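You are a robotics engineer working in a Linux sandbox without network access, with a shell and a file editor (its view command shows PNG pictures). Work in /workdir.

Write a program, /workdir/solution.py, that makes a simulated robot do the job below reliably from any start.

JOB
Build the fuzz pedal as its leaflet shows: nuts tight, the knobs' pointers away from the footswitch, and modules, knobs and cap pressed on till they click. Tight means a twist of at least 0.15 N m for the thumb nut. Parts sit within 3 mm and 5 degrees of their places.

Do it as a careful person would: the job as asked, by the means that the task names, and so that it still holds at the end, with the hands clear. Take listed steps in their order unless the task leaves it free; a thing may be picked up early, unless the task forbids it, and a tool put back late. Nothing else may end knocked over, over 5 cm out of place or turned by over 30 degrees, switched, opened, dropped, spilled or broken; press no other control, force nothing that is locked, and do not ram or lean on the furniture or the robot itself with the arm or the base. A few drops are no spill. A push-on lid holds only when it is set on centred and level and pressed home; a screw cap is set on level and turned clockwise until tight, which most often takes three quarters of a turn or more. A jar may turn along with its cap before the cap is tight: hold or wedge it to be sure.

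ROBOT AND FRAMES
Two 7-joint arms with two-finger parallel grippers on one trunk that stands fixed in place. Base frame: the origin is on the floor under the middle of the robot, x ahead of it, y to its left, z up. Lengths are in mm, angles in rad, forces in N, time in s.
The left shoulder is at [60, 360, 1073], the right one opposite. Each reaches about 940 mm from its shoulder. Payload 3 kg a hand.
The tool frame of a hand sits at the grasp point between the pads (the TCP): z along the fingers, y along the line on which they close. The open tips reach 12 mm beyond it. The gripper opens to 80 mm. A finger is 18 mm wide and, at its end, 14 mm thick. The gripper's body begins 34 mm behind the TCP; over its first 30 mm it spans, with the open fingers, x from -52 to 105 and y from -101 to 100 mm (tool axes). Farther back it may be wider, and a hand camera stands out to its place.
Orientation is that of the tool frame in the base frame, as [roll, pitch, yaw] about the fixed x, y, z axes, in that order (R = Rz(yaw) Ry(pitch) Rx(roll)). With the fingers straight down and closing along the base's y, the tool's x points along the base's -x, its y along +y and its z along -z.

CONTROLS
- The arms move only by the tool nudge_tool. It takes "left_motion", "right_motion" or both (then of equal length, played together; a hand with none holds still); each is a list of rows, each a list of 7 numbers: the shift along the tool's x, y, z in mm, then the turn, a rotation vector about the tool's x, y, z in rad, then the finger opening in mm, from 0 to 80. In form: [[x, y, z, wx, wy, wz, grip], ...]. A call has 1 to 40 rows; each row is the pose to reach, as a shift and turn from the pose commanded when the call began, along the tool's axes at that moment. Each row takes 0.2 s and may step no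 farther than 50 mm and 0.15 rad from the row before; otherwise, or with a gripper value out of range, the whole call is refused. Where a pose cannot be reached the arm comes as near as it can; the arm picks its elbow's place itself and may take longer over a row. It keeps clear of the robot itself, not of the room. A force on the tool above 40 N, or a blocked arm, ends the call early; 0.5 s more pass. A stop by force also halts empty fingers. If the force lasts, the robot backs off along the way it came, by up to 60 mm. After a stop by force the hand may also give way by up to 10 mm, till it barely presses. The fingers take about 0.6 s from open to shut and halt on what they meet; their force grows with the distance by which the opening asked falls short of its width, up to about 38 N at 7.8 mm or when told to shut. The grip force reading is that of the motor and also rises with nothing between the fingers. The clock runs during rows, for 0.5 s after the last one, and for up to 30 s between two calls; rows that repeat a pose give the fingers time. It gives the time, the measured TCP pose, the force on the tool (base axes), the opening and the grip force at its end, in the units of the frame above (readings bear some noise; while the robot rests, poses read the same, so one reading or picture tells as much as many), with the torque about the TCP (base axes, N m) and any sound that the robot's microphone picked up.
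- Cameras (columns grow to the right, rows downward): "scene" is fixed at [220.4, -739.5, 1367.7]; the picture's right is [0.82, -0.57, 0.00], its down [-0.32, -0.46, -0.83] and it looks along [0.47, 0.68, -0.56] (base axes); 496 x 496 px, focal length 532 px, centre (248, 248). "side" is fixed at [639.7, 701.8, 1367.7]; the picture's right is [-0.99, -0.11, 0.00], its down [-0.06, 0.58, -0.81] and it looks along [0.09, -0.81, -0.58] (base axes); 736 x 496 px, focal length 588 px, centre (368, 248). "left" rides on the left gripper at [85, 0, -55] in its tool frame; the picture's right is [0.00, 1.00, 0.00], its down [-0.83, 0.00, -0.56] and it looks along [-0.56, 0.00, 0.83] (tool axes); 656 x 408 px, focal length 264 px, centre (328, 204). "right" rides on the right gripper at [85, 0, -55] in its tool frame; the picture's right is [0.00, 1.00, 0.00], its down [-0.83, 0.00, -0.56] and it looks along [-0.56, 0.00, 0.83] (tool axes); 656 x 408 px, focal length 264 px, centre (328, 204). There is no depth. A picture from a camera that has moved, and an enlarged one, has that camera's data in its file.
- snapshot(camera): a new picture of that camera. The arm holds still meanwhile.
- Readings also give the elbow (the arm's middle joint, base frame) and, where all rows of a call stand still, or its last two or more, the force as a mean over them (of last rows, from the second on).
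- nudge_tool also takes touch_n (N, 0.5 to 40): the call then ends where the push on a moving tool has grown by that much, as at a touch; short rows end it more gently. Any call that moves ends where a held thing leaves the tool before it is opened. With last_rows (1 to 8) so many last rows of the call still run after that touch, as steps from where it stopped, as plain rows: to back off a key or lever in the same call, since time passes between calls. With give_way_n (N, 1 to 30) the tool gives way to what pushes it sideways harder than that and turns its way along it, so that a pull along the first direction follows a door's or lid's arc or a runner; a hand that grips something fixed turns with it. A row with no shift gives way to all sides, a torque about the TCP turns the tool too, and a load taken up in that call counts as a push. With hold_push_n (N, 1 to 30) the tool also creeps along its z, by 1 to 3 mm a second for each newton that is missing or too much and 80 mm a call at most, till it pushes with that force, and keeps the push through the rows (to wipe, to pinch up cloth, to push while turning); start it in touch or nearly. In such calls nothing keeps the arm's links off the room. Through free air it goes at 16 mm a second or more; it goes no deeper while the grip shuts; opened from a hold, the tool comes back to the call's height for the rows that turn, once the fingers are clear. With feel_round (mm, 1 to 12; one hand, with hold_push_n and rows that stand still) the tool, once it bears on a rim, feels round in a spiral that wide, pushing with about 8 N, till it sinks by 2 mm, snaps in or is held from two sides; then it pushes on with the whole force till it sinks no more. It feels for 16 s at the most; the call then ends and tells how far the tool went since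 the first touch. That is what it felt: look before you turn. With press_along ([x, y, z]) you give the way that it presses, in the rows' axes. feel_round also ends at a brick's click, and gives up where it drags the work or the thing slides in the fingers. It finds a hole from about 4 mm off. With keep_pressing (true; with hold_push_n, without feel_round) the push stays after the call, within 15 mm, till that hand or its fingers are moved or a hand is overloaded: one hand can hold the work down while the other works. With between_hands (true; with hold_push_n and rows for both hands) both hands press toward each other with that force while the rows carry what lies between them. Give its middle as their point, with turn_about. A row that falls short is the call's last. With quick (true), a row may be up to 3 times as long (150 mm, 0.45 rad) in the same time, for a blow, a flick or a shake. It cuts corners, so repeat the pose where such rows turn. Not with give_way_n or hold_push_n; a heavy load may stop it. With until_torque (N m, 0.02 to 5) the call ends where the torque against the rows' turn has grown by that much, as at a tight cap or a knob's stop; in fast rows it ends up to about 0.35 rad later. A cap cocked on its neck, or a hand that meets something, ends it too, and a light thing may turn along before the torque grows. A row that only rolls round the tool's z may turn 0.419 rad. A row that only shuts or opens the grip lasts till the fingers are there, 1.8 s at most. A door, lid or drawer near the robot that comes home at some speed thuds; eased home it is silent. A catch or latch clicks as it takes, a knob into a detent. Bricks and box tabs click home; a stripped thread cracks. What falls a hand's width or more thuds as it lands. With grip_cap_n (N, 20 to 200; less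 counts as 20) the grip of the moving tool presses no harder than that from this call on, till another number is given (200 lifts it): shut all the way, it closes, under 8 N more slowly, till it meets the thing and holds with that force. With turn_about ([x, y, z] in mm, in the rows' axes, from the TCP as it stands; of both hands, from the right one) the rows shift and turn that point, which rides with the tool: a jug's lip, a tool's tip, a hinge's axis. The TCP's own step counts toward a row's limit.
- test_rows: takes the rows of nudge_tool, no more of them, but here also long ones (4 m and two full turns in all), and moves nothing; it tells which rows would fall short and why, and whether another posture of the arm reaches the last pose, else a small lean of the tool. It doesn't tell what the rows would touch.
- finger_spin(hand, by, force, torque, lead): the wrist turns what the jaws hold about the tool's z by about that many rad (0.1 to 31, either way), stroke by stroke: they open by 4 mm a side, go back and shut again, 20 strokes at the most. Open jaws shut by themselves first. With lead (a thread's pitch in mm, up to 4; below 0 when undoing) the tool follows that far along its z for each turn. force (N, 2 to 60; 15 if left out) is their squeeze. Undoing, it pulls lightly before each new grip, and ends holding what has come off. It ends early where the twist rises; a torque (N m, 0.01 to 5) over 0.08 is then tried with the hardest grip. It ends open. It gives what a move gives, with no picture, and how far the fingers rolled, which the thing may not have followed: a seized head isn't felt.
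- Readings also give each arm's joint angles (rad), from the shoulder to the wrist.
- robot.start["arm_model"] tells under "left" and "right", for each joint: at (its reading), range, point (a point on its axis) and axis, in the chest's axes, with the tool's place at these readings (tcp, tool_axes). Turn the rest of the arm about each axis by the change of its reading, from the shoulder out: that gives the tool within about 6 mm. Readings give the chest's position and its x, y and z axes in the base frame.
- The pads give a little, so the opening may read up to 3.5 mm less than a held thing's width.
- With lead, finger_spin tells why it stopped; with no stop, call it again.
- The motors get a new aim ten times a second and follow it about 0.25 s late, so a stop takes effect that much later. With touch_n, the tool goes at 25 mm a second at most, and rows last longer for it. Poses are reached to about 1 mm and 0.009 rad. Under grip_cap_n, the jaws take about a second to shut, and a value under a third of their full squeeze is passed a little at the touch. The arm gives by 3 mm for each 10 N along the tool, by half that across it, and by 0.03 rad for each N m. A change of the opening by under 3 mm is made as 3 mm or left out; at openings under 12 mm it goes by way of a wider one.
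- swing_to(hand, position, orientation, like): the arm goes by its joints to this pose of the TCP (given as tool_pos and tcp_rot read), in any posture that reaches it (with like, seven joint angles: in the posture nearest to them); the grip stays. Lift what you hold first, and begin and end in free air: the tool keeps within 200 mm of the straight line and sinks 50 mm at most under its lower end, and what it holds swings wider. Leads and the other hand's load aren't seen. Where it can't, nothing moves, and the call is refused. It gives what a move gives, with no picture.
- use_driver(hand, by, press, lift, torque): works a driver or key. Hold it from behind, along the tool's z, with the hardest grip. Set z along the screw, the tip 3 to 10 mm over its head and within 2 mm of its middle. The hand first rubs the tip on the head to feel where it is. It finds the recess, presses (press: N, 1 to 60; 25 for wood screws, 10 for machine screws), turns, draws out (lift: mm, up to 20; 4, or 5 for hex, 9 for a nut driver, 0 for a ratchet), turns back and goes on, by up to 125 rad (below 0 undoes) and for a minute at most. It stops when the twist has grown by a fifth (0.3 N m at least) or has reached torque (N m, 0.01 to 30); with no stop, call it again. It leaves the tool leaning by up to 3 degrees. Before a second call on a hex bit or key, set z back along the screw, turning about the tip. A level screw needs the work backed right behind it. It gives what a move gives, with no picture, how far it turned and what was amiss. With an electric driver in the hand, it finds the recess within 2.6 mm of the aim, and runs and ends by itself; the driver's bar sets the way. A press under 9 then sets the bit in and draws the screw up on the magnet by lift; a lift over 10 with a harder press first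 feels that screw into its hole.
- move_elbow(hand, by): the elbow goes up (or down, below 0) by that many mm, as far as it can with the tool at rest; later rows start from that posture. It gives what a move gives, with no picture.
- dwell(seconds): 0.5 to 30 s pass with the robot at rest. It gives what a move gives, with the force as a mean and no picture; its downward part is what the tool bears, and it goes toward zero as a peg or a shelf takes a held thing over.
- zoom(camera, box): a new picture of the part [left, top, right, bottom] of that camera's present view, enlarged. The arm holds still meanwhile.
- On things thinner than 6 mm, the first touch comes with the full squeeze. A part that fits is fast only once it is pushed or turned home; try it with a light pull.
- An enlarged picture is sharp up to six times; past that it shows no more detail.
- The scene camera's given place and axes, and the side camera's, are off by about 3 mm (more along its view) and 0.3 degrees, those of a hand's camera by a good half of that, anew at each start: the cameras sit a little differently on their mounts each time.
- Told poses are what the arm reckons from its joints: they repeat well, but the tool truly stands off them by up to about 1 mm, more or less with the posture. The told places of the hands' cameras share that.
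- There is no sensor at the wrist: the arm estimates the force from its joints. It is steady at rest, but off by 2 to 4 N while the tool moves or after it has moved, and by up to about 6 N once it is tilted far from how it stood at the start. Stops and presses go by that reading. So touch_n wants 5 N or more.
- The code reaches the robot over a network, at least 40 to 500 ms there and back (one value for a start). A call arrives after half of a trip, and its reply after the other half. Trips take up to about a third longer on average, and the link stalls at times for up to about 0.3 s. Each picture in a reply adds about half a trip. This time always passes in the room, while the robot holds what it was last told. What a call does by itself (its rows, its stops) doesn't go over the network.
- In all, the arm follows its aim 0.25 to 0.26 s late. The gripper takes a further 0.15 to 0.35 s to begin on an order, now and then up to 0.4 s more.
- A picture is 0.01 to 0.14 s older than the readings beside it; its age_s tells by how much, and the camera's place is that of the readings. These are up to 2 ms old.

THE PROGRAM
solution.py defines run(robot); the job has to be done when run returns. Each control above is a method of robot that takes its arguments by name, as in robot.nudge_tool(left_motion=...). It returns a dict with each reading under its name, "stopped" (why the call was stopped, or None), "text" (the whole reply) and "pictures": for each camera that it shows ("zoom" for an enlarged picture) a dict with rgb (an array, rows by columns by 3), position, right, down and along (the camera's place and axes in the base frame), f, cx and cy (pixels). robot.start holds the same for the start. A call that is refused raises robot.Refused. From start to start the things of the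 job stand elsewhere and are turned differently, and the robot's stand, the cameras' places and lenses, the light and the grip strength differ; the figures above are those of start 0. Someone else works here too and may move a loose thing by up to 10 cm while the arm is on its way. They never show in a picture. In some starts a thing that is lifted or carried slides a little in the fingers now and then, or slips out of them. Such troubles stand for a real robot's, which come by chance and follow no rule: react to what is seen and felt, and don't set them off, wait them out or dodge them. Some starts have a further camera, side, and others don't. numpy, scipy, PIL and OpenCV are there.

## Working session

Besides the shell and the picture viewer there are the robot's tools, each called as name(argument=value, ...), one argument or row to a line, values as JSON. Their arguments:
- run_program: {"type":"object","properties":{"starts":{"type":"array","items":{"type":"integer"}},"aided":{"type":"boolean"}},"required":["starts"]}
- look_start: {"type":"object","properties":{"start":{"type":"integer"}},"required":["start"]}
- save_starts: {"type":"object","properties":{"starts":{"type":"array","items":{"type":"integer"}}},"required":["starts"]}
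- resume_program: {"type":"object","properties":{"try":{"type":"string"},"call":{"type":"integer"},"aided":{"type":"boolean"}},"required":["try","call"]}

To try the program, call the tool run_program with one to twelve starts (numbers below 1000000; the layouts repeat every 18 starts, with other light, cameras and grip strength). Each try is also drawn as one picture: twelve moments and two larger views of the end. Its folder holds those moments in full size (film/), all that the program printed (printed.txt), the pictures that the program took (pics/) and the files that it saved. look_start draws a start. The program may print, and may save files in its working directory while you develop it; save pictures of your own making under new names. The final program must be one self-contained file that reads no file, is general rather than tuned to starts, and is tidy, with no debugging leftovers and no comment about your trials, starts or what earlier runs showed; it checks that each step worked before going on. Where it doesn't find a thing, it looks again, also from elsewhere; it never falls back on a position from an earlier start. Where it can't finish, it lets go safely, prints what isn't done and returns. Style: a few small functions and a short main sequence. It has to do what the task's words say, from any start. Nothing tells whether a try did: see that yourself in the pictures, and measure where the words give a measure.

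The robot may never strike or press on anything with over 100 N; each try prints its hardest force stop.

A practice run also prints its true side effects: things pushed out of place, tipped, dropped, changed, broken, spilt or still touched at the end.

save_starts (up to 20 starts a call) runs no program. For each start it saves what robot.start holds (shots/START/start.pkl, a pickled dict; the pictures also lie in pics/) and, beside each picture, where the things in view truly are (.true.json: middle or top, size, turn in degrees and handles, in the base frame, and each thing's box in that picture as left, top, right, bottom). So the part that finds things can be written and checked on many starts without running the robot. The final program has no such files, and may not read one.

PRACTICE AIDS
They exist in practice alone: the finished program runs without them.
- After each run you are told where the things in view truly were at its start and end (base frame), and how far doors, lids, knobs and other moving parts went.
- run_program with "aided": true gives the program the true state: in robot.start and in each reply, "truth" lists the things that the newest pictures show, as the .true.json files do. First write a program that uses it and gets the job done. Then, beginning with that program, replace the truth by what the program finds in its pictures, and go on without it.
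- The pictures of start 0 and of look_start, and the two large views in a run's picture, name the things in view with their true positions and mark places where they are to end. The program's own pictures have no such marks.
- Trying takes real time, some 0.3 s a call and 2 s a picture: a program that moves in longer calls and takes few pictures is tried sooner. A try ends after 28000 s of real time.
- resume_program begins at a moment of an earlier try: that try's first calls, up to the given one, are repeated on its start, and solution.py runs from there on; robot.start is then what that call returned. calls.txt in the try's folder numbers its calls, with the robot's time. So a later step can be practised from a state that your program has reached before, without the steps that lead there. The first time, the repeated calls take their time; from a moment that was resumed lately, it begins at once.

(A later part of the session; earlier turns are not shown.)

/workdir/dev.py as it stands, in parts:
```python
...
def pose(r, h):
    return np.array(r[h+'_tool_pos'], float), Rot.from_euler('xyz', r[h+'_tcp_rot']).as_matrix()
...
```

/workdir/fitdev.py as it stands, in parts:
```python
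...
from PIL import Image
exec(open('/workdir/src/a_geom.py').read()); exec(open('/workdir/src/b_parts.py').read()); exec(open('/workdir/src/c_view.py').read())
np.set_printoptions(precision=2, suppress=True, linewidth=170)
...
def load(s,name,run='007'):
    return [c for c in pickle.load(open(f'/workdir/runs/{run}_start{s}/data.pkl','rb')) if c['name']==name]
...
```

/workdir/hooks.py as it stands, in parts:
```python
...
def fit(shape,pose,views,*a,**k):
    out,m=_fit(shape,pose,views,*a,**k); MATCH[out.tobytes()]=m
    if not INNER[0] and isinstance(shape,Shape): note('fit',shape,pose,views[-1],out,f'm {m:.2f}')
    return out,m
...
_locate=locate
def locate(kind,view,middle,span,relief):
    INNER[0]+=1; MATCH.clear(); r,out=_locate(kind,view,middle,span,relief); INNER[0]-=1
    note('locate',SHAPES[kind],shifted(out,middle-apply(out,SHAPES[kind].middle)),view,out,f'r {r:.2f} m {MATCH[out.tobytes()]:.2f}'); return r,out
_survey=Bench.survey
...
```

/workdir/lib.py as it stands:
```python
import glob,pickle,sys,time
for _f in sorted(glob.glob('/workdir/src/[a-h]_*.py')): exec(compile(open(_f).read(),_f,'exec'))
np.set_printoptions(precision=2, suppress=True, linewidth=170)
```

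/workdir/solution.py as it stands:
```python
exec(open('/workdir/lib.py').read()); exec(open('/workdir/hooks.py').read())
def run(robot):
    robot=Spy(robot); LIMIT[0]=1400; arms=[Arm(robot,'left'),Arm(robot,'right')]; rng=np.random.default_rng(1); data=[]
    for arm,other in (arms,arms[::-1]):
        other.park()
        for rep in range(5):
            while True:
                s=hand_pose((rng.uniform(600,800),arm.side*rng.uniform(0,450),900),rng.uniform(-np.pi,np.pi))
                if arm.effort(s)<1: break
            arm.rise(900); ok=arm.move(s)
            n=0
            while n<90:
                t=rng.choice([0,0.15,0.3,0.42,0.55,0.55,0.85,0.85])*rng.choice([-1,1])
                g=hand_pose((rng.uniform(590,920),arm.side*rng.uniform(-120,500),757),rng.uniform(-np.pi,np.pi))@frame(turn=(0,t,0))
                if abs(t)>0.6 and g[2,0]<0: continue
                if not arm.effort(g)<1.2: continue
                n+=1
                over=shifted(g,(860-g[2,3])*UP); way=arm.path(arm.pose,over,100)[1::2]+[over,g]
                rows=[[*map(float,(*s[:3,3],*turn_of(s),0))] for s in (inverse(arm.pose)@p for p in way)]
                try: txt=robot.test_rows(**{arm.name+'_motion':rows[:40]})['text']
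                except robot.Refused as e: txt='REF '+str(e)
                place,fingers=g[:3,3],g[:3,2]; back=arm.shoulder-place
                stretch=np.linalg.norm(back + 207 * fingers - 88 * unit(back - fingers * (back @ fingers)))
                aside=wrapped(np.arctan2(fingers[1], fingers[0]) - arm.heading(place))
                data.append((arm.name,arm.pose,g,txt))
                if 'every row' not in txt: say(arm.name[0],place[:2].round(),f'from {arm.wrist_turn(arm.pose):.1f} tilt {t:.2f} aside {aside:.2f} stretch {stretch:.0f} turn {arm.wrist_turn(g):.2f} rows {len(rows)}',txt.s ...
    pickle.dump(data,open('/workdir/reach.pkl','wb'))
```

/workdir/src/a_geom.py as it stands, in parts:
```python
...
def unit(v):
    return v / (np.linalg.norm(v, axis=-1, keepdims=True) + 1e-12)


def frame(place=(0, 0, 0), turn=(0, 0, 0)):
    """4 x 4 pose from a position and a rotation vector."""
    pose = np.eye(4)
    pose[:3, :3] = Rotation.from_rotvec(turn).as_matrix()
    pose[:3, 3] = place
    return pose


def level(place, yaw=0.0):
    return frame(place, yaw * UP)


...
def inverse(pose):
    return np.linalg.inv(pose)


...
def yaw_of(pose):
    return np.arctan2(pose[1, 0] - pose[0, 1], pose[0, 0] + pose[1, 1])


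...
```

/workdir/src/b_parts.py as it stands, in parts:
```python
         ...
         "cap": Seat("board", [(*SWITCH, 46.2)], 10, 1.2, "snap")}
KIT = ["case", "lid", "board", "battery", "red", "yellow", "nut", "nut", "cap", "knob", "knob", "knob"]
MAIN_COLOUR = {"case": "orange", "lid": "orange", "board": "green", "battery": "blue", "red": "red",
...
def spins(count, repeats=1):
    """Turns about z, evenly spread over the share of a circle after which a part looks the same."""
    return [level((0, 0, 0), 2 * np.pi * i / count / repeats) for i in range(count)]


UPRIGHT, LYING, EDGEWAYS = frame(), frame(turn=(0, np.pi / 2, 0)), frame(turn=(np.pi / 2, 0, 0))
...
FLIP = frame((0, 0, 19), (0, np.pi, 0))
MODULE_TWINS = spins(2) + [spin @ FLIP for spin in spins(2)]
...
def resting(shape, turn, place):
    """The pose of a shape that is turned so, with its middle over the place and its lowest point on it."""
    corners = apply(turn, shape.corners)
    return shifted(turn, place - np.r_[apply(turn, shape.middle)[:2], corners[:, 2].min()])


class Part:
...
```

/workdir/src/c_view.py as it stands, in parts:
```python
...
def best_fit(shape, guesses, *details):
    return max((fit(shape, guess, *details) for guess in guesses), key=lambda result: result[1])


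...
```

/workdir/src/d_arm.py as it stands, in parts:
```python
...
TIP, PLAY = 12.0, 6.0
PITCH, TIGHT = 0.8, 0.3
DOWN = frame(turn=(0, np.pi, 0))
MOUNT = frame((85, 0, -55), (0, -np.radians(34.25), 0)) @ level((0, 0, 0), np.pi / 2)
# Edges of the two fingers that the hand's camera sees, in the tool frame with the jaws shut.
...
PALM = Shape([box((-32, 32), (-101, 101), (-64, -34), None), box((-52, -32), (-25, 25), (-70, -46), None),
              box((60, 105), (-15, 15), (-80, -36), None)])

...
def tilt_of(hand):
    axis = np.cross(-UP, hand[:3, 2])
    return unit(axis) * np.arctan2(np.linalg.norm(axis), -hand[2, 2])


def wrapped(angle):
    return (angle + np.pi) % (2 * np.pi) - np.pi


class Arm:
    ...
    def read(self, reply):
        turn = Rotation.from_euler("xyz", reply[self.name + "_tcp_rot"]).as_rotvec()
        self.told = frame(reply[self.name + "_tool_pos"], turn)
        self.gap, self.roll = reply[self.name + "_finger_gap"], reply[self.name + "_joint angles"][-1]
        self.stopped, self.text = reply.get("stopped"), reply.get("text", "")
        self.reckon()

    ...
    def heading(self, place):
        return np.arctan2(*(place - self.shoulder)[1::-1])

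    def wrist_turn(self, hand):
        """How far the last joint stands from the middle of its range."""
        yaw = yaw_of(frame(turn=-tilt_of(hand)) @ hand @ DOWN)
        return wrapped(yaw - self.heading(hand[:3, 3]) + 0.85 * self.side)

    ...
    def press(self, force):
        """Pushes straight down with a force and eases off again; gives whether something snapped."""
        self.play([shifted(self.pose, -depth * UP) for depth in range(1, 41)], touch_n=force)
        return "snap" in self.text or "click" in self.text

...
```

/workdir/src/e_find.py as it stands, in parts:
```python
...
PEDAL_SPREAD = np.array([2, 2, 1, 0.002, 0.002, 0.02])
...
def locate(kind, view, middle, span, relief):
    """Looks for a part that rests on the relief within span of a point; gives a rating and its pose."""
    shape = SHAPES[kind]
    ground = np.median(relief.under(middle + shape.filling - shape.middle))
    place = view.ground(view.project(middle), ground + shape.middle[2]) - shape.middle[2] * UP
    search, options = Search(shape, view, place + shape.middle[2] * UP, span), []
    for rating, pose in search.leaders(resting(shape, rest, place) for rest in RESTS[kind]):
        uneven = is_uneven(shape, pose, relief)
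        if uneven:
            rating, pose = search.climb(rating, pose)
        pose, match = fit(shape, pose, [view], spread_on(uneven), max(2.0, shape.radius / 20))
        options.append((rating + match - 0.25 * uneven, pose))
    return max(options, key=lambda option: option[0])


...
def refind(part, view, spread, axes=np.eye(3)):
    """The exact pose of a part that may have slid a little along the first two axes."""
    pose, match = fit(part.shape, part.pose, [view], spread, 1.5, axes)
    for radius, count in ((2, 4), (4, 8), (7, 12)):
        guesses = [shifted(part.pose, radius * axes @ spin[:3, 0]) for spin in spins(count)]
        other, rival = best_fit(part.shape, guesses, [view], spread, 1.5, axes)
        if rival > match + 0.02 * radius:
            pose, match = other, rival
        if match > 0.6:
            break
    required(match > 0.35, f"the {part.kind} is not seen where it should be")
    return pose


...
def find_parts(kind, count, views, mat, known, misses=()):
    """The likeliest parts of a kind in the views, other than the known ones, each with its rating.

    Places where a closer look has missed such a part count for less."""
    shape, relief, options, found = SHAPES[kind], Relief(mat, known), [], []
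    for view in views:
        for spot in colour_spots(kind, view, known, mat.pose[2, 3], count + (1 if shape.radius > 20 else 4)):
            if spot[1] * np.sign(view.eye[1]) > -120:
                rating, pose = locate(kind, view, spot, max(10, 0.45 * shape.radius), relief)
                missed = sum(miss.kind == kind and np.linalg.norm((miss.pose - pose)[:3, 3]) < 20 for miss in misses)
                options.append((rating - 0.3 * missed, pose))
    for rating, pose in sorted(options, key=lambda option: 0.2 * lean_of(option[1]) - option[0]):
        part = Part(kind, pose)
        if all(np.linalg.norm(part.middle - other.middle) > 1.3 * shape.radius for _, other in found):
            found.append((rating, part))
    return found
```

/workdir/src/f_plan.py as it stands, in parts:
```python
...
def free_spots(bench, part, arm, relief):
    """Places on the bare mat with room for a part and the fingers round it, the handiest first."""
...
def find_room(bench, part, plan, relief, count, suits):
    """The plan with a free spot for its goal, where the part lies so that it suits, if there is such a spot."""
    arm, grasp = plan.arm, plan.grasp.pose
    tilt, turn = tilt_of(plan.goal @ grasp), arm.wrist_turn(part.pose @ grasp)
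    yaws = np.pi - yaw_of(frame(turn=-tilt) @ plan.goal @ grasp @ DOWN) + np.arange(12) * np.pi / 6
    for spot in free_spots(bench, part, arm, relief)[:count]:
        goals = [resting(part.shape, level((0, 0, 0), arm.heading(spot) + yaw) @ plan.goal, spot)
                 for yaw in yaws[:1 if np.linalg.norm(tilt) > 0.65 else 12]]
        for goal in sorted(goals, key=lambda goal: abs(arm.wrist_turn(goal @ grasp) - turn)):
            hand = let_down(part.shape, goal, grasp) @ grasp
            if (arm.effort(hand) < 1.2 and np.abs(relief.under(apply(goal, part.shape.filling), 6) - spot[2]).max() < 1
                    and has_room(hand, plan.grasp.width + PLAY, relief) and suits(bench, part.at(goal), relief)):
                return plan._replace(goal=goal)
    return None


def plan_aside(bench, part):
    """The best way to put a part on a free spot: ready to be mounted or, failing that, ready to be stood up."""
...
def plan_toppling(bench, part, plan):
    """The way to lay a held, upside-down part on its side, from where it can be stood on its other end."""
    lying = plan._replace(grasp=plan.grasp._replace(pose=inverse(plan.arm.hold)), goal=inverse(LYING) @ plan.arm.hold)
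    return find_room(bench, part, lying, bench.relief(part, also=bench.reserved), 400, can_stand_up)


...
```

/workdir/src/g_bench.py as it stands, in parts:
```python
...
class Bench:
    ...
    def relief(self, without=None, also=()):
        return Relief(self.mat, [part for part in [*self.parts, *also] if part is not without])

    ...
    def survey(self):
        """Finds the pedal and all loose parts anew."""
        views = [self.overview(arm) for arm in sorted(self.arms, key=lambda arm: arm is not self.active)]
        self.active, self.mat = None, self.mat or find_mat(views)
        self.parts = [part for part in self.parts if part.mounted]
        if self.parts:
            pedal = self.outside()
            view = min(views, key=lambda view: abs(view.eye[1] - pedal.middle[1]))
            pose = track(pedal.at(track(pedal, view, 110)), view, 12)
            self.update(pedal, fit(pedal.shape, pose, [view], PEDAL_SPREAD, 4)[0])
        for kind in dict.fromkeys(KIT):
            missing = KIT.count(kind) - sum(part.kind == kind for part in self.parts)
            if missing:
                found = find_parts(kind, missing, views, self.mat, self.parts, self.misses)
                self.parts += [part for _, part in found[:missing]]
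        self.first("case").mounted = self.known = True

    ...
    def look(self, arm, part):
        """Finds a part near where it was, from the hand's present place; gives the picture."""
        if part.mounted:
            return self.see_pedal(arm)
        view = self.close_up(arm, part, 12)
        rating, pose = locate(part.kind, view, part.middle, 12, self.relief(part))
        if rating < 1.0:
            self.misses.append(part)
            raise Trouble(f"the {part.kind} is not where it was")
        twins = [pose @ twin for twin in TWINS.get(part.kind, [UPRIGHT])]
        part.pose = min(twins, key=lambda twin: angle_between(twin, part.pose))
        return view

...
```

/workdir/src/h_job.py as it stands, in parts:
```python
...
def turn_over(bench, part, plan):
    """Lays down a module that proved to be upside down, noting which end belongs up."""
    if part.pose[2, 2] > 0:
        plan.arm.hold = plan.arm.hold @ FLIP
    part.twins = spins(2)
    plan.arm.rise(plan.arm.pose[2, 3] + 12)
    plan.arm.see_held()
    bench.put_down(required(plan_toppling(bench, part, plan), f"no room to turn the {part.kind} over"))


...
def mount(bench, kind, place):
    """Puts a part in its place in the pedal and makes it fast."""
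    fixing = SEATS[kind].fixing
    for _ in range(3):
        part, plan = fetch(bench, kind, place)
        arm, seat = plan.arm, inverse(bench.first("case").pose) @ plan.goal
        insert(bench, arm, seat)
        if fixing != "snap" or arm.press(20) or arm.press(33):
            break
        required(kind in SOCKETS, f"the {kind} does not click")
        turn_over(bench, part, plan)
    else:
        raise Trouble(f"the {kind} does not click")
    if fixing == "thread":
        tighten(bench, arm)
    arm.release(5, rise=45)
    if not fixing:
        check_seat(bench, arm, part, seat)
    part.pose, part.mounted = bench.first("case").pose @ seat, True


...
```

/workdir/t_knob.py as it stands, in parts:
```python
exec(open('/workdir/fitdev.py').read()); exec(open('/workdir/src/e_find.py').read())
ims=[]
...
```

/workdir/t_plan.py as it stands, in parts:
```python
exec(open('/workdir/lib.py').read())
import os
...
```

```bash
cd /workdir; cat runs/031_start0/log.txt | grep -v " e \[" | cut -c1-220 | sed 's/^\[[0-9]* [0-9]*s\]//' | head -70;  grep " e \[" runs/031_start0/log.txt | grep -c reach
```

```text
 l [639. 388.] from -1.5 tilt 0.85 aside -2.04 stretch 604 turn 1.95 rows 18  row 15, 16, 17, 18 (row 15: joint 2, 7 at its end; short by 2.0 mm and 1.222 rad; another posture of the arm reaches the last pos
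 l [ 680. -116.] from -1.5 tilt -0.30 aside 1.57 stretch 706 turn 2.42 rows 15  row 13, 14, 15 (row 13: joint 7 at its end; short by 6.0 mm and 0.733 rad; another posture of the arm reaches the last pose)
 l [714.  76.] from -1.5 tilt -0.42 aside 1.61 stretch 645 turn 2.46 rows 16  row 14, 15, 16 (row 14: joint 7 at its end; short by 2.0 mm and 0.541 rad; another posture of the arm reaches the last pose)
 l [675. 353.] from -1.5 tilt -0.30 aside 1.25 stretch 526 turn 2.10 rows 16  row 14, 15, 16 (row 14: joint 7 at its end; short by 1.0 mm and 0.698 rad; another posture of the arm reaches the last pose)
 l [784. 401.] from -1.5 tilt -0.55 aside 1.37 stretch 638 turn 2.22 rows 18  row 14, 15, 16, 17, 18 (row 14: joint 7 at its end; short by 1.0 mm and 1.134 rad; another posture of the arm reaches the last po
 l [656. 493.] from -1.5 tilt 0.55 aside -1.74 stretch 565 turn 2.25 rows 18  row 14, 15, 16, 17, 18 (row 14: joint 2, 7 at its end; short by 2.0 mm and 1.152 rad; another posture of the arm reaches the last
 l [630. 479.] from -1.5 tilt -0.00 aside 1.00 stretch 507 turn 1.85 rows 15  row 12, 13, 14, 15 (row 12: joint 2, 7 at its end; short by 3.0 mm and 1.134 rad; another posture of the arm reaches the last pos
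 l [667. 407.] from -1.5 tilt 0.15 aside -1.89 stretch 542 turn 2.10 rows 16  row 13, 14, 15, 16 (row 13: joint 2, 7 at its end; short by 2.0 mm and 0.942 rad; another posture of the arm reaches the last pos
 l [823. 429.] from -1.5 tilt 0.55 aside -1.62 stretch 704 turn 2.37 rows 18  row 14, 15, 16, 17, 18 (row 14: joint 2, 7 at its end; short by 3.0 mm and 1.222 rad; another posture of the arm reaches the last
 l [888. 210.] from 1.8 tilt 0.55 aside 0.56 stretch 695 turn -1.73 rows 16  row 14, 15, 16 (row 14: the arm is stretched; short by 12.0 mm and 4.677 rad; another posture of the arm reaches the last pose)
 l [673.  13.] from 1.8 tilt 0.55 aside 0.09 stretch 554 turn -2.20 rows 19  row 14, 15, 16, 17, 18, 19 (row 14: joint 7 at its end; short by 1.0 mm and 1.134 rad; another posture of the arm reaches the las
 l [816. 321.] from 1.8 tilt 0.15 aside 0.05 stretch 651 turn -2.24 rows 16  row 13, 14, 15, 16 (row 13: joint 7 at its end; short by 3.0 mm and 0.995 rad; another posture of the arm reaches the last pose)
 l [611. 192.] from 1.8 tilt 0.00 aside 3.03 stretch 500 turn -2.40 rows 17  row 12, 13, 14, 15, 16, 17 (row 12: joint 7 at its end; short by 3.0 mm and 1.187 rad; another posture of the arm reaches the las
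 l [599. -26.] from 1.8 tilt 0.55 aside 0.80 stretch 534 turn -1.49 rows 17  row 14, 15, 16, 17 (row 14: joint 7 at its end; short by 3.0 mm and 1.344 rad; another posture of the arm reaches the last pose)
 l [719.  69.] from 1.8 tilt 0.30 aside 0.64 stretch 602 turn -1.65 rows 16  row 13, 14, 15, 16 (row 13: joint 7 at its end; short by 1.0 mm and 1.414 rad; another posture of the arm reaches the last pose)
 l [833.  88.] from 1.8 tilt 0.42 aside 0.34 stretch 678 turn -1.95 rows 17  row 14, 15, 16, 17 (row 14: joint 7 at its end; short by 1.0 mm and 1.257 rad; another posture of the arm reaches the last pose)
 l [664. 170.] from 1.8 tilt 0.15 aside 0.32 stretch 531 turn -1.97 rows 16  row 13, 14, 15, 16 (row 13: joint 7 at its end; short by 1.0 mm and 1.065 rad; another posture of the arm reaches the last pose)
 l [803. 201.] from 1.8 tilt -0.00 aside -2.95 stretch 681 turn -2.10 rows 16  row 12, 13, 14, 15, 16 (row 12: joint 7 at its end; short by 2.0 mm and 1.361 rad; another posture of the arm reaches the last po
 l [792. 323.] from 1.8 tilt 0.30 aside 0.58 stretch 613 turn -1.71 rows 15  row 13, 14, 15 (row 13: joint 7 at its end; short by 3.0 mm and 1.012 rad; another posture of the arm reaches the last pose)
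 l [793. -17.] from 1.8 tilt 0.55 aside 0.05 stretch 667 turn -2.24 rows 19  row 14, 15, 16, 17, 18, 19 (row 14: joint 7 at its end; short by 2.0 mm and 1.344 rad; another posture of the arm reaches the las
 l [815.  97.] from 1.8 tilt 0.30 aside 0.21 stretch 671 turn -2.08 rows 17  row 13, 14, 15, 16, 17 (row 13: joint 7 at its end; short by 1.0 mm and 1.396 rad; another posture of the arm reaches the last po
 l [754. 208.] from 1.8 tilt -0.30 aside -2.87 stretch 692 turn -2.02 rows 17  row 13, 14, 15, 16, 17 (row 13: joint 7 at its end; short by 2.0 mm and 1.396 rad; another posture of the arm reaches the last po
 l [735. 186.] from 1.8 tilt 0.15 aside 0.14 stretch 593 turn -2.15 rows 17  row 13, 14, 15, 16, 17 (row 13: joint 7 at its end; short by 2.0 mm and 1.1 rad; another posture of the arm reaches the last pose
 l [696. 228.] from 1.8 tilt 0.42 aside 0.04 stretch 512 turn -2.26 rows 19  row 13, 14, 15, 16, 17, 18, 19 (row 13: joint 7 at its end; short by 2.0 mm and 1.292 rad; another posture of the arm reaches the
 l [617. 243.] from 1.8 tilt 0.30 aside 0.50 stretch 453 turn -1.79 rows 17  row 13, 14, 15, 16, 17 (row 13: joint 7 at its end; short by 1.0 mm and 1.274 rad; another posture of the arm reaches the last po
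 l [745. 122.] from 1.8 tilt 0.15 aside 0.79 stretch 628 turn -1.50 rows 16  row 13, 14, 15, 16 (row 13: joint 7 at its end; short by 4.0 mm and 1.484 rad; another posture of the arm reaches the last pose)
 l [624. -45.] from 1.8 tilt -0.15 aside -1.76 stretch 623 turn -0.91 rows 15  row 13, 14, 15 (row 13: joint 7 at its end; short by 9.0 mm and 1.85 rad; another posture of the arm reaches the last pose)
 l [622. 178.] from 1.8 tilt -0.42 aside -2.48 stretch 585 turn -1.63 rows 17  row 14, 15, 16, 17 (row 14: joint 2, 7 at its end; short by 2.0 mm and 1.344 rad; another posture of the arm reaches the last pos
 l [726.   1.] from 1.8 tilt 0.30 aside 1.08 stretch 655 turn -1.21 rows 16  row 14, 15, 16 (row 14: joint 7 at its end; short by 7.0 mm and 1.693 rad; another posture of the arm reaches the last pose)
 l [776. 215.] from 1.8 tilt 0.85 aside 1.09 stretch 615 turn -1.20 rows 17  row 15, 16, 17 (row 15: joint 7 at its end; short by 3.0 mm and 1.309 rad; another posture of the arm reaches the last pose)
 l [698. 119.] from 1.8 tilt -0.15 aside -2.53 stretch 628 turn -1.68 rows 17  row 13, 14, 15, 16, 17 (row 13: joint 2, 7 at its end; short by 5.0 mm and 1.518 rad; another posture of the arm reaches the last
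 l [674. -59.] from 1.8 tilt 0.42 aside 0.77 stretch 619 turn -1.52 rows 18  row 13, 14, 15, 16, 17, 18 (row 13: joint 7 at its end; short by 7.0 mm and 1.745 rad; another posture of the arm reaches the las
 l [856.  80.] from 1.8 tilt 0.55 aside -0.02 stretch 686 turn -2.31 rows 20  row 14, 15, 16, 17, 18, 19, 20 (row 14: joint 7 at its end; short by 4.0 mm and 1.414 rad; another posture of the arm reaches the
 l [777.  31.] from 1.8 tilt 0.55 aside 0.72 stretch 651 turn -1.57 rows 18  row 14, 15, 16, 17, 18 (row 14: joint 7 at its end; short by 5.0 mm and 1.606 rad; another posture of the arm reaches the last po
 l [671. 311.] from 1.8 tilt 0.00 aside -2.60 stretch 536 turn -1.75 rows 15  row 12, 13, 14, 15 (row 12: joint 7 at its end; short by 1.0 mm and 1.257 rad; another posture of the arm reaches the last pose)
 l [598. 185.] from 1.8 tilt -0.00 aside -2.95 stretch 490 turn -2.10 rows 18  row 12, 13, 14, 15, 16, 17, 18 (row 12: joint 7 at its end; short by 2.0 mm and 1.449 rad; another posture of the arm reaches the
 l [ 590. -100.] from 1.8 tilt 0.85 aside 1.08 stretch 588 turn -1.21 rows 19  row 15, 16, 17, 18, 19 (row 15: joint 7 at its end; short by 7.0 mm and 1.571 rad; another posture of the arm reaches the last po
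 l [657.   3.] from 1.8 tilt -0.00 aside -2.95 stretch 617 turn -2.10 rows 18  row 12, 13, 14, 15, 16, 17, 18 (row 12: joint 7 at its end; short by 6.0 mm and 1.658 rad; another posture of the arm reaches the
 l [604. 221.] from 1.8 tilt -0.15 aside -3.04 stretch 514 turn -2.19 rows 18  row 13, 14, 15, 16, 17, 18 (row 13: joint 7 at its end; short by 1.0 mm and 1.239 rad; another posture of the arm reaches the las
 l [641. 481.] from 1.8 tilt -0.30 aside -2.89 stretch 576 turn -2.04 rows 17  row 14, 15, 16, 17 (row 14: joint 2, 7 at its end; short by 2.0 mm and 0.873 rad; another posture of the arm reaches the last pos
 l [605. 273.] from 1.8 tilt -0.55 aside 3.01 stretch 591 turn -2.43 rows 20  row 14, 15, 16, 17, 18, 19, 20 (row 14: joint 2, 7 at its end; short by 3.0 mm and 1.257 rad; another posture of the arm reaches 
 l [728.  78.] from 2.1 tilt -0.42 aside -1.91 stretch 680 turn -1.06 rows 16  row 14, 15, 16 (row 14: joint 7 at its end; short by 5.0 mm and 1.937 rad; another posture of the arm reaches the last pose)
 l [784. 211.] from 2.1 tilt 0.15 aside 0.45 stretch 636 turn -1.84 rows 17  row 13, 14, 15, 16, 17 (row 13: joint 7 at its end; short by 1.0 mm and 1.588 rad; another posture of the arm reaches the last po
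 l [ 623. -103.] from 2.1 tilt 0.42 aside 0.25 stretch 589 turn -2.04 rows 21  row 13, 14, 15, 16, 17, 18, 19, 20, 21 (row 13: joint 7 at its end; short by 7.0 mm and 1.937 rad; another posture of the arm rea
 l [600. 493.] from 2.1 tilt -0.15 aside -2.65 stretch 506 turn -1.80 rows 16  row 13, 14, 15, 16 (row 13: joint 2, 7 at its end; short by 3.0 mm and 1.082 rad; another posture of the arm reaches the last pos
 l [777. 442.] from 2.1 tilt 0.00 aside -2.71 stretch 643 turn -1.86 rows 16  row 12, 13, 14, 15, 16 (row 12: joint 7 at its end; short by 5.0 mm and 1.518 rad; another posture of the arm reaches the last po
 l [741.  29.] from 2.1 tilt 0.42 aside 1.29 stretch 664 turn -1.00 rows 16  row 14, 15, 16 (row 14: joint 7 at its end; short by 5.0 mm and 1.885 rad; another posture of the arm reaches the last pose)
 l [690. 488.] from 2.1 tilt 0.42 aside 0.17 stretch 506 turn -2.12 rows 18  row 13, 14, 15, 16, 17, 18 (row 13: joint 7 at its end; short by 3.0 mm and 1.187 rad; another posture of the arm reaches the las
 l [603. 258.] from 2.1 tilt 0.00 aside -2.88 stretch 478 turn -2.03 rows 18  row 12, 13, 14, 15, 16, 17, 18 (row 12: joint 7 at its end; short by 3.0 mm and 1.606 rad; another posture of the arm reaches the
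 l [615. 184.] from 2.1 tilt -0.55 aside 3.07 stretch 623 turn -2.36 rows 21  row 14, 15, 16, 17, 18, 19, 20, 21 (row 14: joint 2, 7 at its end; short by 3.0 mm and 1.606 rad; another posture of the arm reac
 l [656. 197.] from 2.1 tilt -0.55 aside 3.08 stretch 657 turn -2.35 rows 21  row 14, 15, 16, 17, 18, 19, 20, 21 (row 14: joint 2, 7 at its end; short by 2.0 mm and 1.658 rad; another posture of the arm reac
 l [869. 213.] from 2.1 tilt 0.42 aside 0.57 stretch 687 turn -1.72 rows 18  row 13, 14, 15, 16, 17, 18 (row 13: joint 7 at its end; short by 2.0 mm and 1.85 rad; another posture of the arm reaches the last
 l [648. 196.] from 2.1 tilt 0.30 aside 0.88 stretch 504 turn -1.41 rows 17  row 13, 14, 15, 16, 17 (row 13: joint 7 at its end; short by 3.0 mm and 1.623 rad; another posture of the arm reaches the last po
 l [676. 302.] from 2.1 tilt -0.42 aside -2.62 stretch 618 turn -1.77 rows 18  row 14, 15, 16, 17, 18 (row 14: joint 7 at its end; short by 2.0 mm and 1.431 rad; another posture of the arm reaches the last po
 l [758. 282.] from 2.1 tilt 0.55 aside 1.09 stretch 592 turn -1.20 rows 16  row 14, 15, 16 (row 14: joint 7 at its end; short by 1.0 mm and 1.553 rad; another posture of the arm reaches the last pose)
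 l [ 629. -115.] from 2.1 tilt 0.42 aside 1.24 stretch 645 turn -1.05 rows 17  row 14, 15, 16, 17 (row 14: joint 7 at its end; short by 9.0 mm and 2.007 rad; another posture of the arm reaches the last pose)
 l [601. -60.] from 2.1 tilt 0.42 aside 1.31 stretch 595 turn -0.98 rows 17  row 14, 15, 16, 17 (row 14: joint 7 at its end; short by 8.0 mm and 1.885 rad; another posture of the arm reaches the last pose)
 l [606. 478.] from 2.1 tilt -0.42 aside -2.48 stretch 553 turn -1.63 rows 16  row 14, 15, 16 (row 14: joint 2, 7 at its end; short by 3.0 mm and 1.1 rad; another posture of the arm reaches the last pose)
 l [771.  60.] from 2.1 tilt 0.30 aside 1.30 stretch 681 turn -0.99 rows 16  row 14, 15, 16 (row 14: joint 7 at its end; short by 5.0 mm and 1.885 rad; another posture of the arm reaches the last pose)
 l [757. 115.] from 2.1 tilt 0.15 aside 1.05 stretch 647 turn -1.24 rows 16  row 13, 14, 15, 16 (row 13: joint 7 at its end; short by 4.0 mm and 1.815 rad; another posture of the arm reaches the last pose)
 l [675. 336.] from 2.1 tilt -0.15 aside -2.13 stretch 554 turn -1.28 rows 15  row 13, 14, 15 (row 13: joint 7 at its end; short by 2.0 mm and 1.379 rad; another posture of the arm reaches the last pose)
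 l [607. -13.] from 2.1 tilt 0.15 aside 0.71 stretch 565 turn -1.58 rows 18  row 13, 14, 15, 16, 17, 18 (row 13: joint 7 at its end; short by 4.0 mm and 1.78 rad; another posture of the arm reaches the last
 l [678. -91.] from 2.1 tilt 0.15 aside 1.22 stretch 677 turn -1.07 rows 16  row 13, 14, 15, 16 (row 13: joint 7 at its end; short by 9.0 mm and 2.112 rad; another posture of the arm reaches the last pose)
 l [643. 183.] from 2.1 tilt 0.55 aside 0.00 stretch 465 turn -2.29 rows 21  row 14, 15, 16, 17, 18, 19 (row 14: joint 7 at its end; short by 2.0 mm and 1.326 rad; another posture of the arm reaches the las
 l [682. 412.] from 2.1 tilt -0.55 aside -2.57 stretch 647 turn -1.72 rows 17  row 14, 15, 16, 17 (row 14: joint 2, 7 at its end; short by 3.0 mm and 1.396 rad; another posture of the arm reaches the last pos
 l [650.  46.] from 2.1 tilt 0.15 aside 1.08 stretch 578 turn -1.21 rows 16  row 13, 14, 15, 16 (row 13: joint 7 at its end; short by 5.0 mm and 1.815 rad; another posture of the arm reaches the last pose)
 l [681. 160.] from 2.1 tilt -0.30 aside -2.55 stretch 626 turn -1.70 rows 18  row 13, 14, 15, 16, 17, 18 (row 13: joint 7 at its end; short by 3.0 mm and 1.78 rad; another posture of the arm reaches the last
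 l [691. 137.] from 2.1 tilt 0.30 aside 0.07 stretch 544 turn -2.22 rows 20  row 13, 14, 15, 16, 17, 18, 19, 20 (row 13: joint 7 at its end; short by 2.0 mm and 1.623 rad; another posture of the arm reaches
 l [796.  74.] from 2.1 tilt 0.55 aside 1.17 stretch 682 turn -1.12 rows 17  row 14, 15, 16, 17 (row 14: joint 7 at its end; short by 4.0 mm and 1.902 rad; another posture of the arm reaches the last pose)
 r [ 684. -408.] from 1.5 tilt 0.55 aside 2.40 stretch 638 turn -1.59 rows 17  row 14, 15, 16, 17 (row 14: joint 2, 7 at its end; short by 6.0 mm and 1.484 rad; another posture of the arm reaches the last pos
0
```

```bash
cd /workdir; cat > t_reach.py <<'EOF'
exec(open('/workdir/lib.py').read())
st=pickle.load(open('/workdir/shots/0/start.pkl','rb'))
class R: start=st
arms={n:Arm(R,n) for n in('left','right')}
D=pickle.load(open('reach.pkl','rb')); n=bad=0
for name,s,g,txt in D:
    arm=arms[name]
    if abs(arm.wrist_turn(s)-arm.wrist_turn(g))>2.6: continue
    n+=1
    if 'every row' in txt: continue
    bad+=1; place,fingers=g[:3,3],g[:3,2]; back=arm.shoulder-place
    stretch=np.linalg.norm(back + 207 * fingers - 88 * unit(back - fingers * (back @ fingers)))
    aside=wrapped(np.arctan2(fingers[1], fingers[0]) - arm.heading(place))
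    print(name[0],place[:2].round(),f'from {arm.wrist_turn(s):.1f} tilt {np.linalg.norm(tilt_of(g)):.2f} aside {aside:.2f} stretch {stretch:.0f} turn {arm.wrist_turn(g):.2f}',txt.split('(row')[-1].replace(' (1 is at the shoulder)','')[:70])
print(n,bad)
EOF
python3 t_reach.py
```

```text
r [611.  22.] from -1.0 tilt 0.15 aside 2.32 stretch 612 turn 1.47  13: joint 7 at its end; short by 3.0 mm and 1.274 rad; another postur
667 1
```

```bash
cd /workdir; python3 - <<'EOF'
import re
def sub(f,a,b):
    s=open(f).read(); assert s.count(a)==1,(f,a,s.count(a)); open(f,'w').write(s.replace(a,b))
sub('src/b_parts.py','KIT = ["case", "lid", "board", "battery", "red", "yellow", "nut", "nut", "cap", "knob", "knob", "knob"]','KIT = ["case", "lid", "board", "battery", "nut", "nut", "red", "yellow", "cap", "knob", "knob", "knob"]')
sub('src/d_arm.py','''              box((60, 105), (-15, 15), (-80, -36), None)])''','''              box((60, 105), (-15, 15), (-80, -36), None), rod(0, 0, 48, (-160, -64), None, sides=8)])''')
sub('src/e_find.py','''        other, rival = best_fit(part.shape, guesses, [view], spread, 1.5, axes)''','''        other, rival = best_fit(part.shape, guesses, [view], spread, 1.2 + radius / 4, axes)''')
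sub('src/e_find.py','''gives a rating and its pose."""''','''gives a rating, the match and its pose."""''')
sub('src/e_find.py','''        options.append((rating + match - 0.25 * uneven, pose))''','''        options.append((rating + match - 0.25 * uneven, match, pose))''')
sub('src/e_find.py','''                rating, pose = locate(kind, view, spot,''','''                rating, _, pose = locate(kind, view, spot,''')
sub('src/g_bench.py','''        rating, pose = locate(part.kind, view, part.middle, 12, self.relief(part))
        if rating < 1.0:''','''        rating, match, pose = locate(part.kind, view, part.middle, 12, self.relief(part))
        if rating < 1.0 or match < 0.45:''')
sub('src/g_bench.py','''fit(pedal.shape, pose, [view], PEDAL_SPREAD, 4)[0])''','''fit(pedal.shape, pose, [view], PEDAL_SPREAD * (1, 1, 0.05, 1, 1, 1), 4)[0])''')
sub('src/f_plan.py','''    tilt, turn = tilt_of(plan.goal @ grasp), arm.wrist_turn(part.pose @ grasp)
    yaws = np.pi - yaw_of(frame(turn=-tilt) @ plan.goal @ grasp @ DOWN) + np.arange(12) * np.pi / 6
    for spot in free_spots(bench, part, arm, relief)[:count]:
        goals = [resting(part.shape, level((0, 0, 0), arm.heading(spot) + yaw) @ plan.goal, spot)
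                 for yaw in yaws[:1 if np.linalg.norm(tilt) > 0.65 else 12]]
''','''    turn = arm.wrist_turn(part.pose @ grasp)
    for spot in free_spots(bench, part, arm, relief)[:count]:
        goals = [resting(part.shape, spin @ plan.goal, spot) for spin in spins(12)]
''')
sub('src/f_plan.py','''    lying = plan._replace(grasp=plan.grasp._replace(pose=inverse(plan.arm.hold)), goal=inverse(LYING) @ plan.arm.hold)
''','''    lying = plan._replace(goal=inverse(plan.grasp.pose @ LYING))
''')
sub('src/h_job.py','''    if part.pose[2, 2] > 0:
        plan.arm.hold = plan.arm.hold @ FLIP
    part.twins = spins(2)
''','''    part.twins = [twin for twin in MODULE_TWINS if twin[2, 2] * part.pose[2, 2] < 0]
''')
sub('src/h_job.py','''        if fixing != "snap" or arm.press(20) or arm.press(33):
''','''        if fixing != "snap" or any(map(arm.press, PUSHES[:-1] if len(part.ends) > 1 else PUSHES)):
''')
sub('src/d_arm.py','''PITCH, TIGHT = 0.8, 0.3
''','''PITCH, TIGHT = 0.8, 0.3
PUSHES = (15, 20, 25, 30, 36)
''')
sub('hooks.py','''r,out=_locate(kind,view,middle,span,relief); INNER[0]-=1''','''r,m,out=_locate(kind,view,middle,span,relief); INNER[0]-=1''')
sub('hooks.py','''f'r {r:.2f} m {MATCH[out.tobytes()]:.2f}'); return r,out''','''f'r {r:.2f} m {m:.2f}'); return r,m,out''')
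EOF
echo "exec(open('/workdir/lib.py').read()); exec(open('/workdir/hooks.py').read())" > solution.py; cat t_plan.py; python3 -c "
exec(open('/workdir/lib.py').read()); print(len(PALM.filling), PALM.radius)"
```

```text
exec(open('/workdir/lib.py').read())
import os
class R: pass
def why(b,p):
    rel=b.relief(p); pose=rel.settle(p); print('WHY',p.kind,p.middle,'axis',p.pose[:3,2],'x',p.pose[:3,0],'settle',(pose-p.pose)[2,3]); rows=[]
    for g in grasps(p):
        h=pose@g.pose; t=tilt_of(h)
        rows.append((g.width,*t[:2],min(a.effort(h) for a in b.arms),rel.clearance(apply(h,finger_points(g.width+8)),2),rel.clearance(apply(h,PALM.filling),6)))
    rows=np.array(rows); n=np.linalg.norm(rows[:,1:3],axis=1); rows=rows[(n<.7)&((n>.35)|(p.kind not in SOCKETS))]
    print(np.unique(rows.round(1),axis=0)[:24])
for n in map(int,sys.argv[1:]):
    r=R(); r.start=pickle.load(open(f'shots/{n%18}/start.pkl','rb')); b=Bench(r); t0=time.time()
    m,ps=pickle.load(open(f'v/found{n%18}.pkl','rb')); b.mat=Part('mat',m); b.parts=[Part(k,p) for k,p in ps]; case=b.first('case'); case.mounted=True
    if n>=18:
        rng=np.random.default_rng(n)
        for p in rng.choice(b.loose(),5,replace=False):
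            rel=b.relief(p)
            for _ in range(50):
                q=turned(shifted(p.pose,np.r_[rng.uniform(-70,70,2),0]),rng.uniform(-1,1)*UP); h=rel.under(apply(q,p.shape.filling),6)
                if np.abs(h-m[2,3]).max()<1 and (lean_of(q)<.03 or p.kind in SOCKETS): p.pose=resting(p.shape,q,np.r_[apply(q,p.shape.middle)[:2],m[2,3]]); break
    route=plan_route(b); b.reserved=route+finished_pedal(route[-1].pose); line=f'L{n} {route[-1].pose[:2,3]}'
    def aside(p):
        global line
        t=time.time(); pl=plan_aside(b,p); t=time.time()-t
        if pl is None:
            if os.environ.get('WHY'): why(b,p)
            line+=f' !!{p.kind}{p.middle.round()} picks={len(list(picks(b,p,b.relief(p))))} lean {np.degrees(lean_of(p.pose)):.0f}'; return
        line+=f' >{p.kind}({pl.arm.name[0]} {np.linalg.norm(tilt_of(p.pose@pl.grasp.pose)):.2f} d{np.linalg.norm((pl.goal-p.pose)[:2,3]):.0f}'+(' SHIFT' if abs(pl.goal[2,2])<.9 else '')+(f' {t:.0f}s' if t>2 else '')+')'
        p.pose=pl.goal; return True
    for p in to_clear(b,route): aside(p)
    pl=plan_direct(b,case,route[-1].pose); line+=' | case '+(pl.arm.name[0] if pl else '!!'); case.pose=route[-1].pose; b.reserved=finished_pedal(case.pose)
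    for kind,seat_ in SEATS.items():
        for s in seat_.places:
            p=[q for q in b.loose() if q.kind==kind][0]; seat=case.pose@level(s); pl=plan_direct(b,p,seat)
            for _ in range(2):
                if pl is None and aside(p): pl=plan_direct(b,p,seat)
            if pl is None: line+=f' !!!{kind}'
            elif pl.cost>.8: line+=f' {kind}:{pl.cost:.1f}'
            p.pose=seat; p.mounted=True
    print(line,f'{time.time()-t0:.0f}s',flush=True)
1552 132.63577948653221
```

```bash
cd /workdir; export OMP_NUM_THREADS=1; (python3 t_plan.py 0 1 2 3 4 5 6 7 8 > o1.txt 2>&1 & python3 t_plan.py 9 10 11 12 13 14 15 16 17 > o2.txt 2>&1; wait); cat o1.txt o2.txt | cut -c1-400
```

```text
Traceback (most recent call last):
  File "/workdir/t_plan.py", line 12, in <module>
    r=R(); r.start=pickle.load(open(f'shots/{n%18}/start.pkl','rb')); b=Bench(r); t0=time.time()
                                                                        ~~~~~^^^
  File "/workdir/src/g_bench.py", line 9, in __init__
    self.arms, self.refused = [Arm(robot, "left"), Arm(robot, "right")], robot.Refused
                                                                         ^^^^^^^^^^^^^
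AttributeError: 'R' object has no attribute 'Refused'
Traceback (most recent call last):
  File "/workdir/t_plan.py", line 12, in <module>
    r=R(); r.start=pickle.load(open(f'shots/{n%18}/start.pkl','rb')); b=Bench(r); t0=time.time()
                                                                        ~~~~~^^^
  File "/workdir/src/g_bench.py", line 9, in __init__
    self.arms, self.refused = [Arm(robot, "left"), Arm(robot, "right")], robot.Refused
                                                                         ^^^^^^^^^^^^^
AttributeError: 'R' object has no attribute 'Refused'
```

```bash
cd /workdir; sed -i 's/^class R: pass/class R: Refused=KeyError/; s/for g in grasps(p):/for g in grasps(p,False):/' t_plan.py; export OMP_NUM_THREADS=1; (python3 t_plan.py 0 1 2 3 4 5 6 7 8 > o1.txt 2>&1 & python3 t_plan.py 9 10 11 12 13 14 15 16 17 > o2.txt 2>&1; wait); cat o1.txt o2.txt | cut -c1-400
```

```text
Still running in the background as job /tmp/bash_jobs.1000/dcb98bc91487 (pid 4787).
```

```bash
cd /workdir; cat o1.txt o2.txt | cut -c1-400
```

```text
L0 [690.   0.] >yellow(r 0.42 d69) >cap(l 0.00 d83) >red(l 0.42 d43) | case r >board(l 0.08 d143) lid:1.0 2s
L1 [690.   0.] >yellow(r 0.01 d8 SHIFT) | case r >red(l 0.43 d16) >yellow(r 0.41 d9) 2s
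L2 [690.   0.] >nut(l 0.00 d154) >red(l 0.42 d8) | case r >yellow(l 0.00 d22 SHIFT) >yellow(l 0.42 d9) 2s
L3 [690.   0.] >nut(l 0.00 d156) >cap(l 0.00 d87) >red(l 0.43 d21) | case l >yellow(l 0.42 d16) 2s
L4 [690.  24.] >red(r 0.42 d38) >cap(l 0.00 d63) >yellow(r 0.42 d12) | case l >board(l 0.12 d131) >knob(r 0.15 d31) 2s
L5 [690.  24.] >yellow(r 0.42 d95) >nut(l 0.00 d115) | case r >red(l 0.42 d12) 1s
L6 [690.   0.] >red(r 0.00 d71 SHIFT) >knob(l 0.00 d20) >yellow(l 0.42 d14) | case r >red(r 0.42 d16) >nut(l 0.16 d105) 2s
L7 [690.   0.] >lid(l 0.01 d113) >yellow(l 0.42 d296) >cap(l 0.00 d123) >knob(r 0.00 d118) !!knob[867. -28. 756.] picks=0 lean 0 | case l >board(l 0.13 d159) >red(l 0.30 d120 SHIFT) >red(l 0.42 d9) >knob(r 0.55 d180) 4s
L8 [690.  12.] >red(r 0.42 d72) >yellow(r 0.00 d148 SHIFT) >cap(l 0.00 d108) | case l >yellow(r 0.42 d67) >nut(l 0.15 d96) 3s
L9 [690.   0.] >cap(l 0.42 d148) >red(l 0.30 d167 SHIFT) >yellow(r 0.00 d6 SHIFT) | case r >red(l 0.42 d43) >yellow(l 0.42 d31) >knob(r 0.42 d38) 2s
L10 [690.  12.] !!knob[855.  -6. 755.] picks=0 lean 0 >red(r 0.42 d86) >yellow(r 0.00 d9 SHIFT) | case r >yellow(r 0.42 d21) >knob(r 0.55 d177) 2s
```

```bash
cd /workdir; kill -- -$(cat /tmp/bash_jobs.1000/dcb98bc91487/pid); cat > /tmp/dbg.py <<'EOF'
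import faulthandler,sys; faulthandler.dump_traceback_later(25,exit=True)
sys.argv=['x','11']
src=open('/workdir/t_plan.py').read().replace("t=time.time(); pl=plan_aside(b,p)","print(line,p.kind,p.middle,flush=True); t=time.time(); pl=plan_aside(b,p)")
exec(src)
EOF
OMP_NUM_THREADS=1 python3 /tmp/dbg.py 2>&1 | tail -20 | cut -c1-250
```

```text
L11 [690.  12.] red [638.84  31.44 755.89]
L11 [690.  12.] >red(r 0.42 d190) | case l yellow [742.49 266.37 765.81]
Timeout (0:00:25)!
Thread 0x00007fc16c32c780 (most recent call first):
  File "/workdir/src/b_parts.py", line 139 in cells
  File "/workdir/src/b_parts.py", line 146 in under
  File "/workdir/src/b_parts.py", line 150 in clearance
  File "/workdir/src/f_plan.py", line 49 in has_room
  File "/workdir/src/f_plan.py", line 59 in picks
  File "/workdir/src/f_plan.py", line 79 in stand_ups
  File "/workdir/src/f_plan.py", line 93 in can_stand_up
  File "/workdir/src/f_plan.py", line 121 in find_room
  File "/workdir/src/f_plan.py", line 133 in plan_aside
  File "<string>", line 24 in aside
  File "<string>", line 36 in <module>
  File "/tmp/dbg.py", line 4 in <module>
```

```bash
cd /workdir; python3 - <<'EOF'
exec(open('/workdir/lib.py').read())
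import json
m,ps=pickle.load(open('v/found11.pkl','rb'))
for k,p in ps:
    if k in('yellow','board','battery'): print(k,Part(k,p).middle,p[:3,:3].round(2).tolist())
print(m[:3,3])
f=glob.glob('shots/11/pics/*side*.true.json')+glob.glob('shots/11/pics/*scene*.true.json')
for t in (lambda j: j if isinstance(j,list) else j.get('things',j))(json.load(open(f[0]))): print({k:t[k] for k in t if k in('name','centre','tilt','yaw','size')})
EOF
cat t_survey.py
```

```text
board [823.19 281.11 780.31] [[1.0, -0.0, 0.0], [0.0, 1.0, 0.0], [-0.0, -0.0, 1.0]]
battery [817.74 387.1  758.21] [[-0.52, -0.85, -0.03], [0.85, -0.52, -0.0], [-0.01, -0.03, 1.0]]
yellow [742.49 266.37 765.81] [[0.89, 0.3, 0.34], [0.31, 0.16, -0.94], [-0.34, 0.94, 0.05]]
[752.9   35.2  749.53]
{'name': 'nine volt battery', 'centre': [818.0, 388.0, 757.0], 'size': [26.0, 48.0, 17.0], 'yaw': 32.0, 'tilt': 0}
{'name': 'circuit board', 'centre': [825.0, 281.0, 778.0], 'size': [104.0, 105.0, 44.0], 'yaw': -90.0, 'tilt': 0}
{'name': 'pedal lid', 'centre': [755.0, -180.0, 766.0], 'size': [145.0, 120.0, 22.0], 'yaw': 7.0, 'tilt': 5}
{'name': 'red clipping module', 'centre': [637.0, 33.0, 754.0], 'size': [16.0, 12.0, 19.0], 'yaw': -66.0, 'tilt': 90}
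{'name': 'yellow clipping module', 'centre': [745.0, 267.0, 754.0], 'size': [16.0, 12.0, 19.0], 'yaw': -160.0, 'tilt': 90}
{'name': 'thumb nut', 'centre': [614.0, 127.0, 754.0], 'size': [25.0, 25.0, 13.0], 'yaw': -69.0, 'tilt': 0}
{'name': 'thumb nut', 'centre': [617.0, 327.0, 754.0], 'size': [25.0, 25.0, 13.0], 'yaw': -45.0, 'tilt': 0}
{'name': 'pedal knob', 'centre': [650.0, -152.0, 756.0], 'size': [19.0, 19.0, 16.0], 'yaw': 94.0, 'tilt': 0}
{'name': 'pedal knob', 'centre': [609.0, -24.0, 756.0], 'size': [19.0, 19.0, 16.0], 'yaw': -147.0, 'tilt': 0}
{'name': 'pedal knob', 'centre': [693.0, -306.0, 756.0], 'size': [19.0, 19.0, 16.0], 'yaw': -37.0, 'tilt': 0}
{'name': 'footswitch cap', 'centre': [659.0, -81.0, 754.0], 'size': [24.0, 24.0, 13.0], 'yaw': 95.0, 'tilt': 0}
{'name': 'pedal board', 'centre': [753.0, 36.0, 748.0], 'size': [740.0, 350.0, 16.0], 'yaw': -90.0, 'tilt': 0}
{'name': 'pedal case', 'centre': [808.0, 36.0, 776.0], 'size': [153.0, 120.0, 56.0], 'yaw': -90.0, 'tilt': 0}
exec(open('/workdir/fitdev.py').read()); exec(open('/workdir/src/e_find.py').read())
import time
for n in map(int,sys.argv[1:]):
    t0=time.time(); views=stitched(n); T=truth(n)
    mat=find_mat(views); known=[]; line=f'L{n} mat {mat.pose[:3,3].round(0)}'
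    for kind in dict.fromkeys(KIT):
        k=KIT.count(kind); got=find_parts(kind,k,views,mat,known); line+=' '+kind[:4]
        for r,p in got[:k]:
            known.append(p); mid=p.middle; ts=[t for t in T if t['kind']==kind]; line+=f' {r:.2f}'
            if not ts: continue
            t=min(ts,key=lambda t:np.linalg.norm(mid-t['centre'])); e=np.linalg.norm((mid-t['centre'])[:2]); dy=(np.degrees(yaw_of(p.pose))-t['yaw']-90+180)%360-180
            ln=np.degrees(lean_of(p.pose))
            if e>6 or abs(ln-t['tilt'])>3 or (kind in('case','lid','board','battery','knob') and abs(dy)>10 and t['tilt']<45): line+=f" BAD(e{e:.0f} dy{dy:.0f} lean{ln:.0f}/{t['tilt']})"
        if len(got)<k: line+=' MISSING'
        line+=f' [{got[k][0]:.2f}]' if len(got)>k else ''
    print(line,f'{time.time()-t0:.0f}s',flush=True)
    pickle.dump((mat.pose,[(p.kind,p.pose) for p in known]),open(f'v/found{n}.pkl','wb'))
    sheet('v/a.png',[draw(v,[(p.shape,p.pose) for p in known+[mat]],1) for v in views],1)
```

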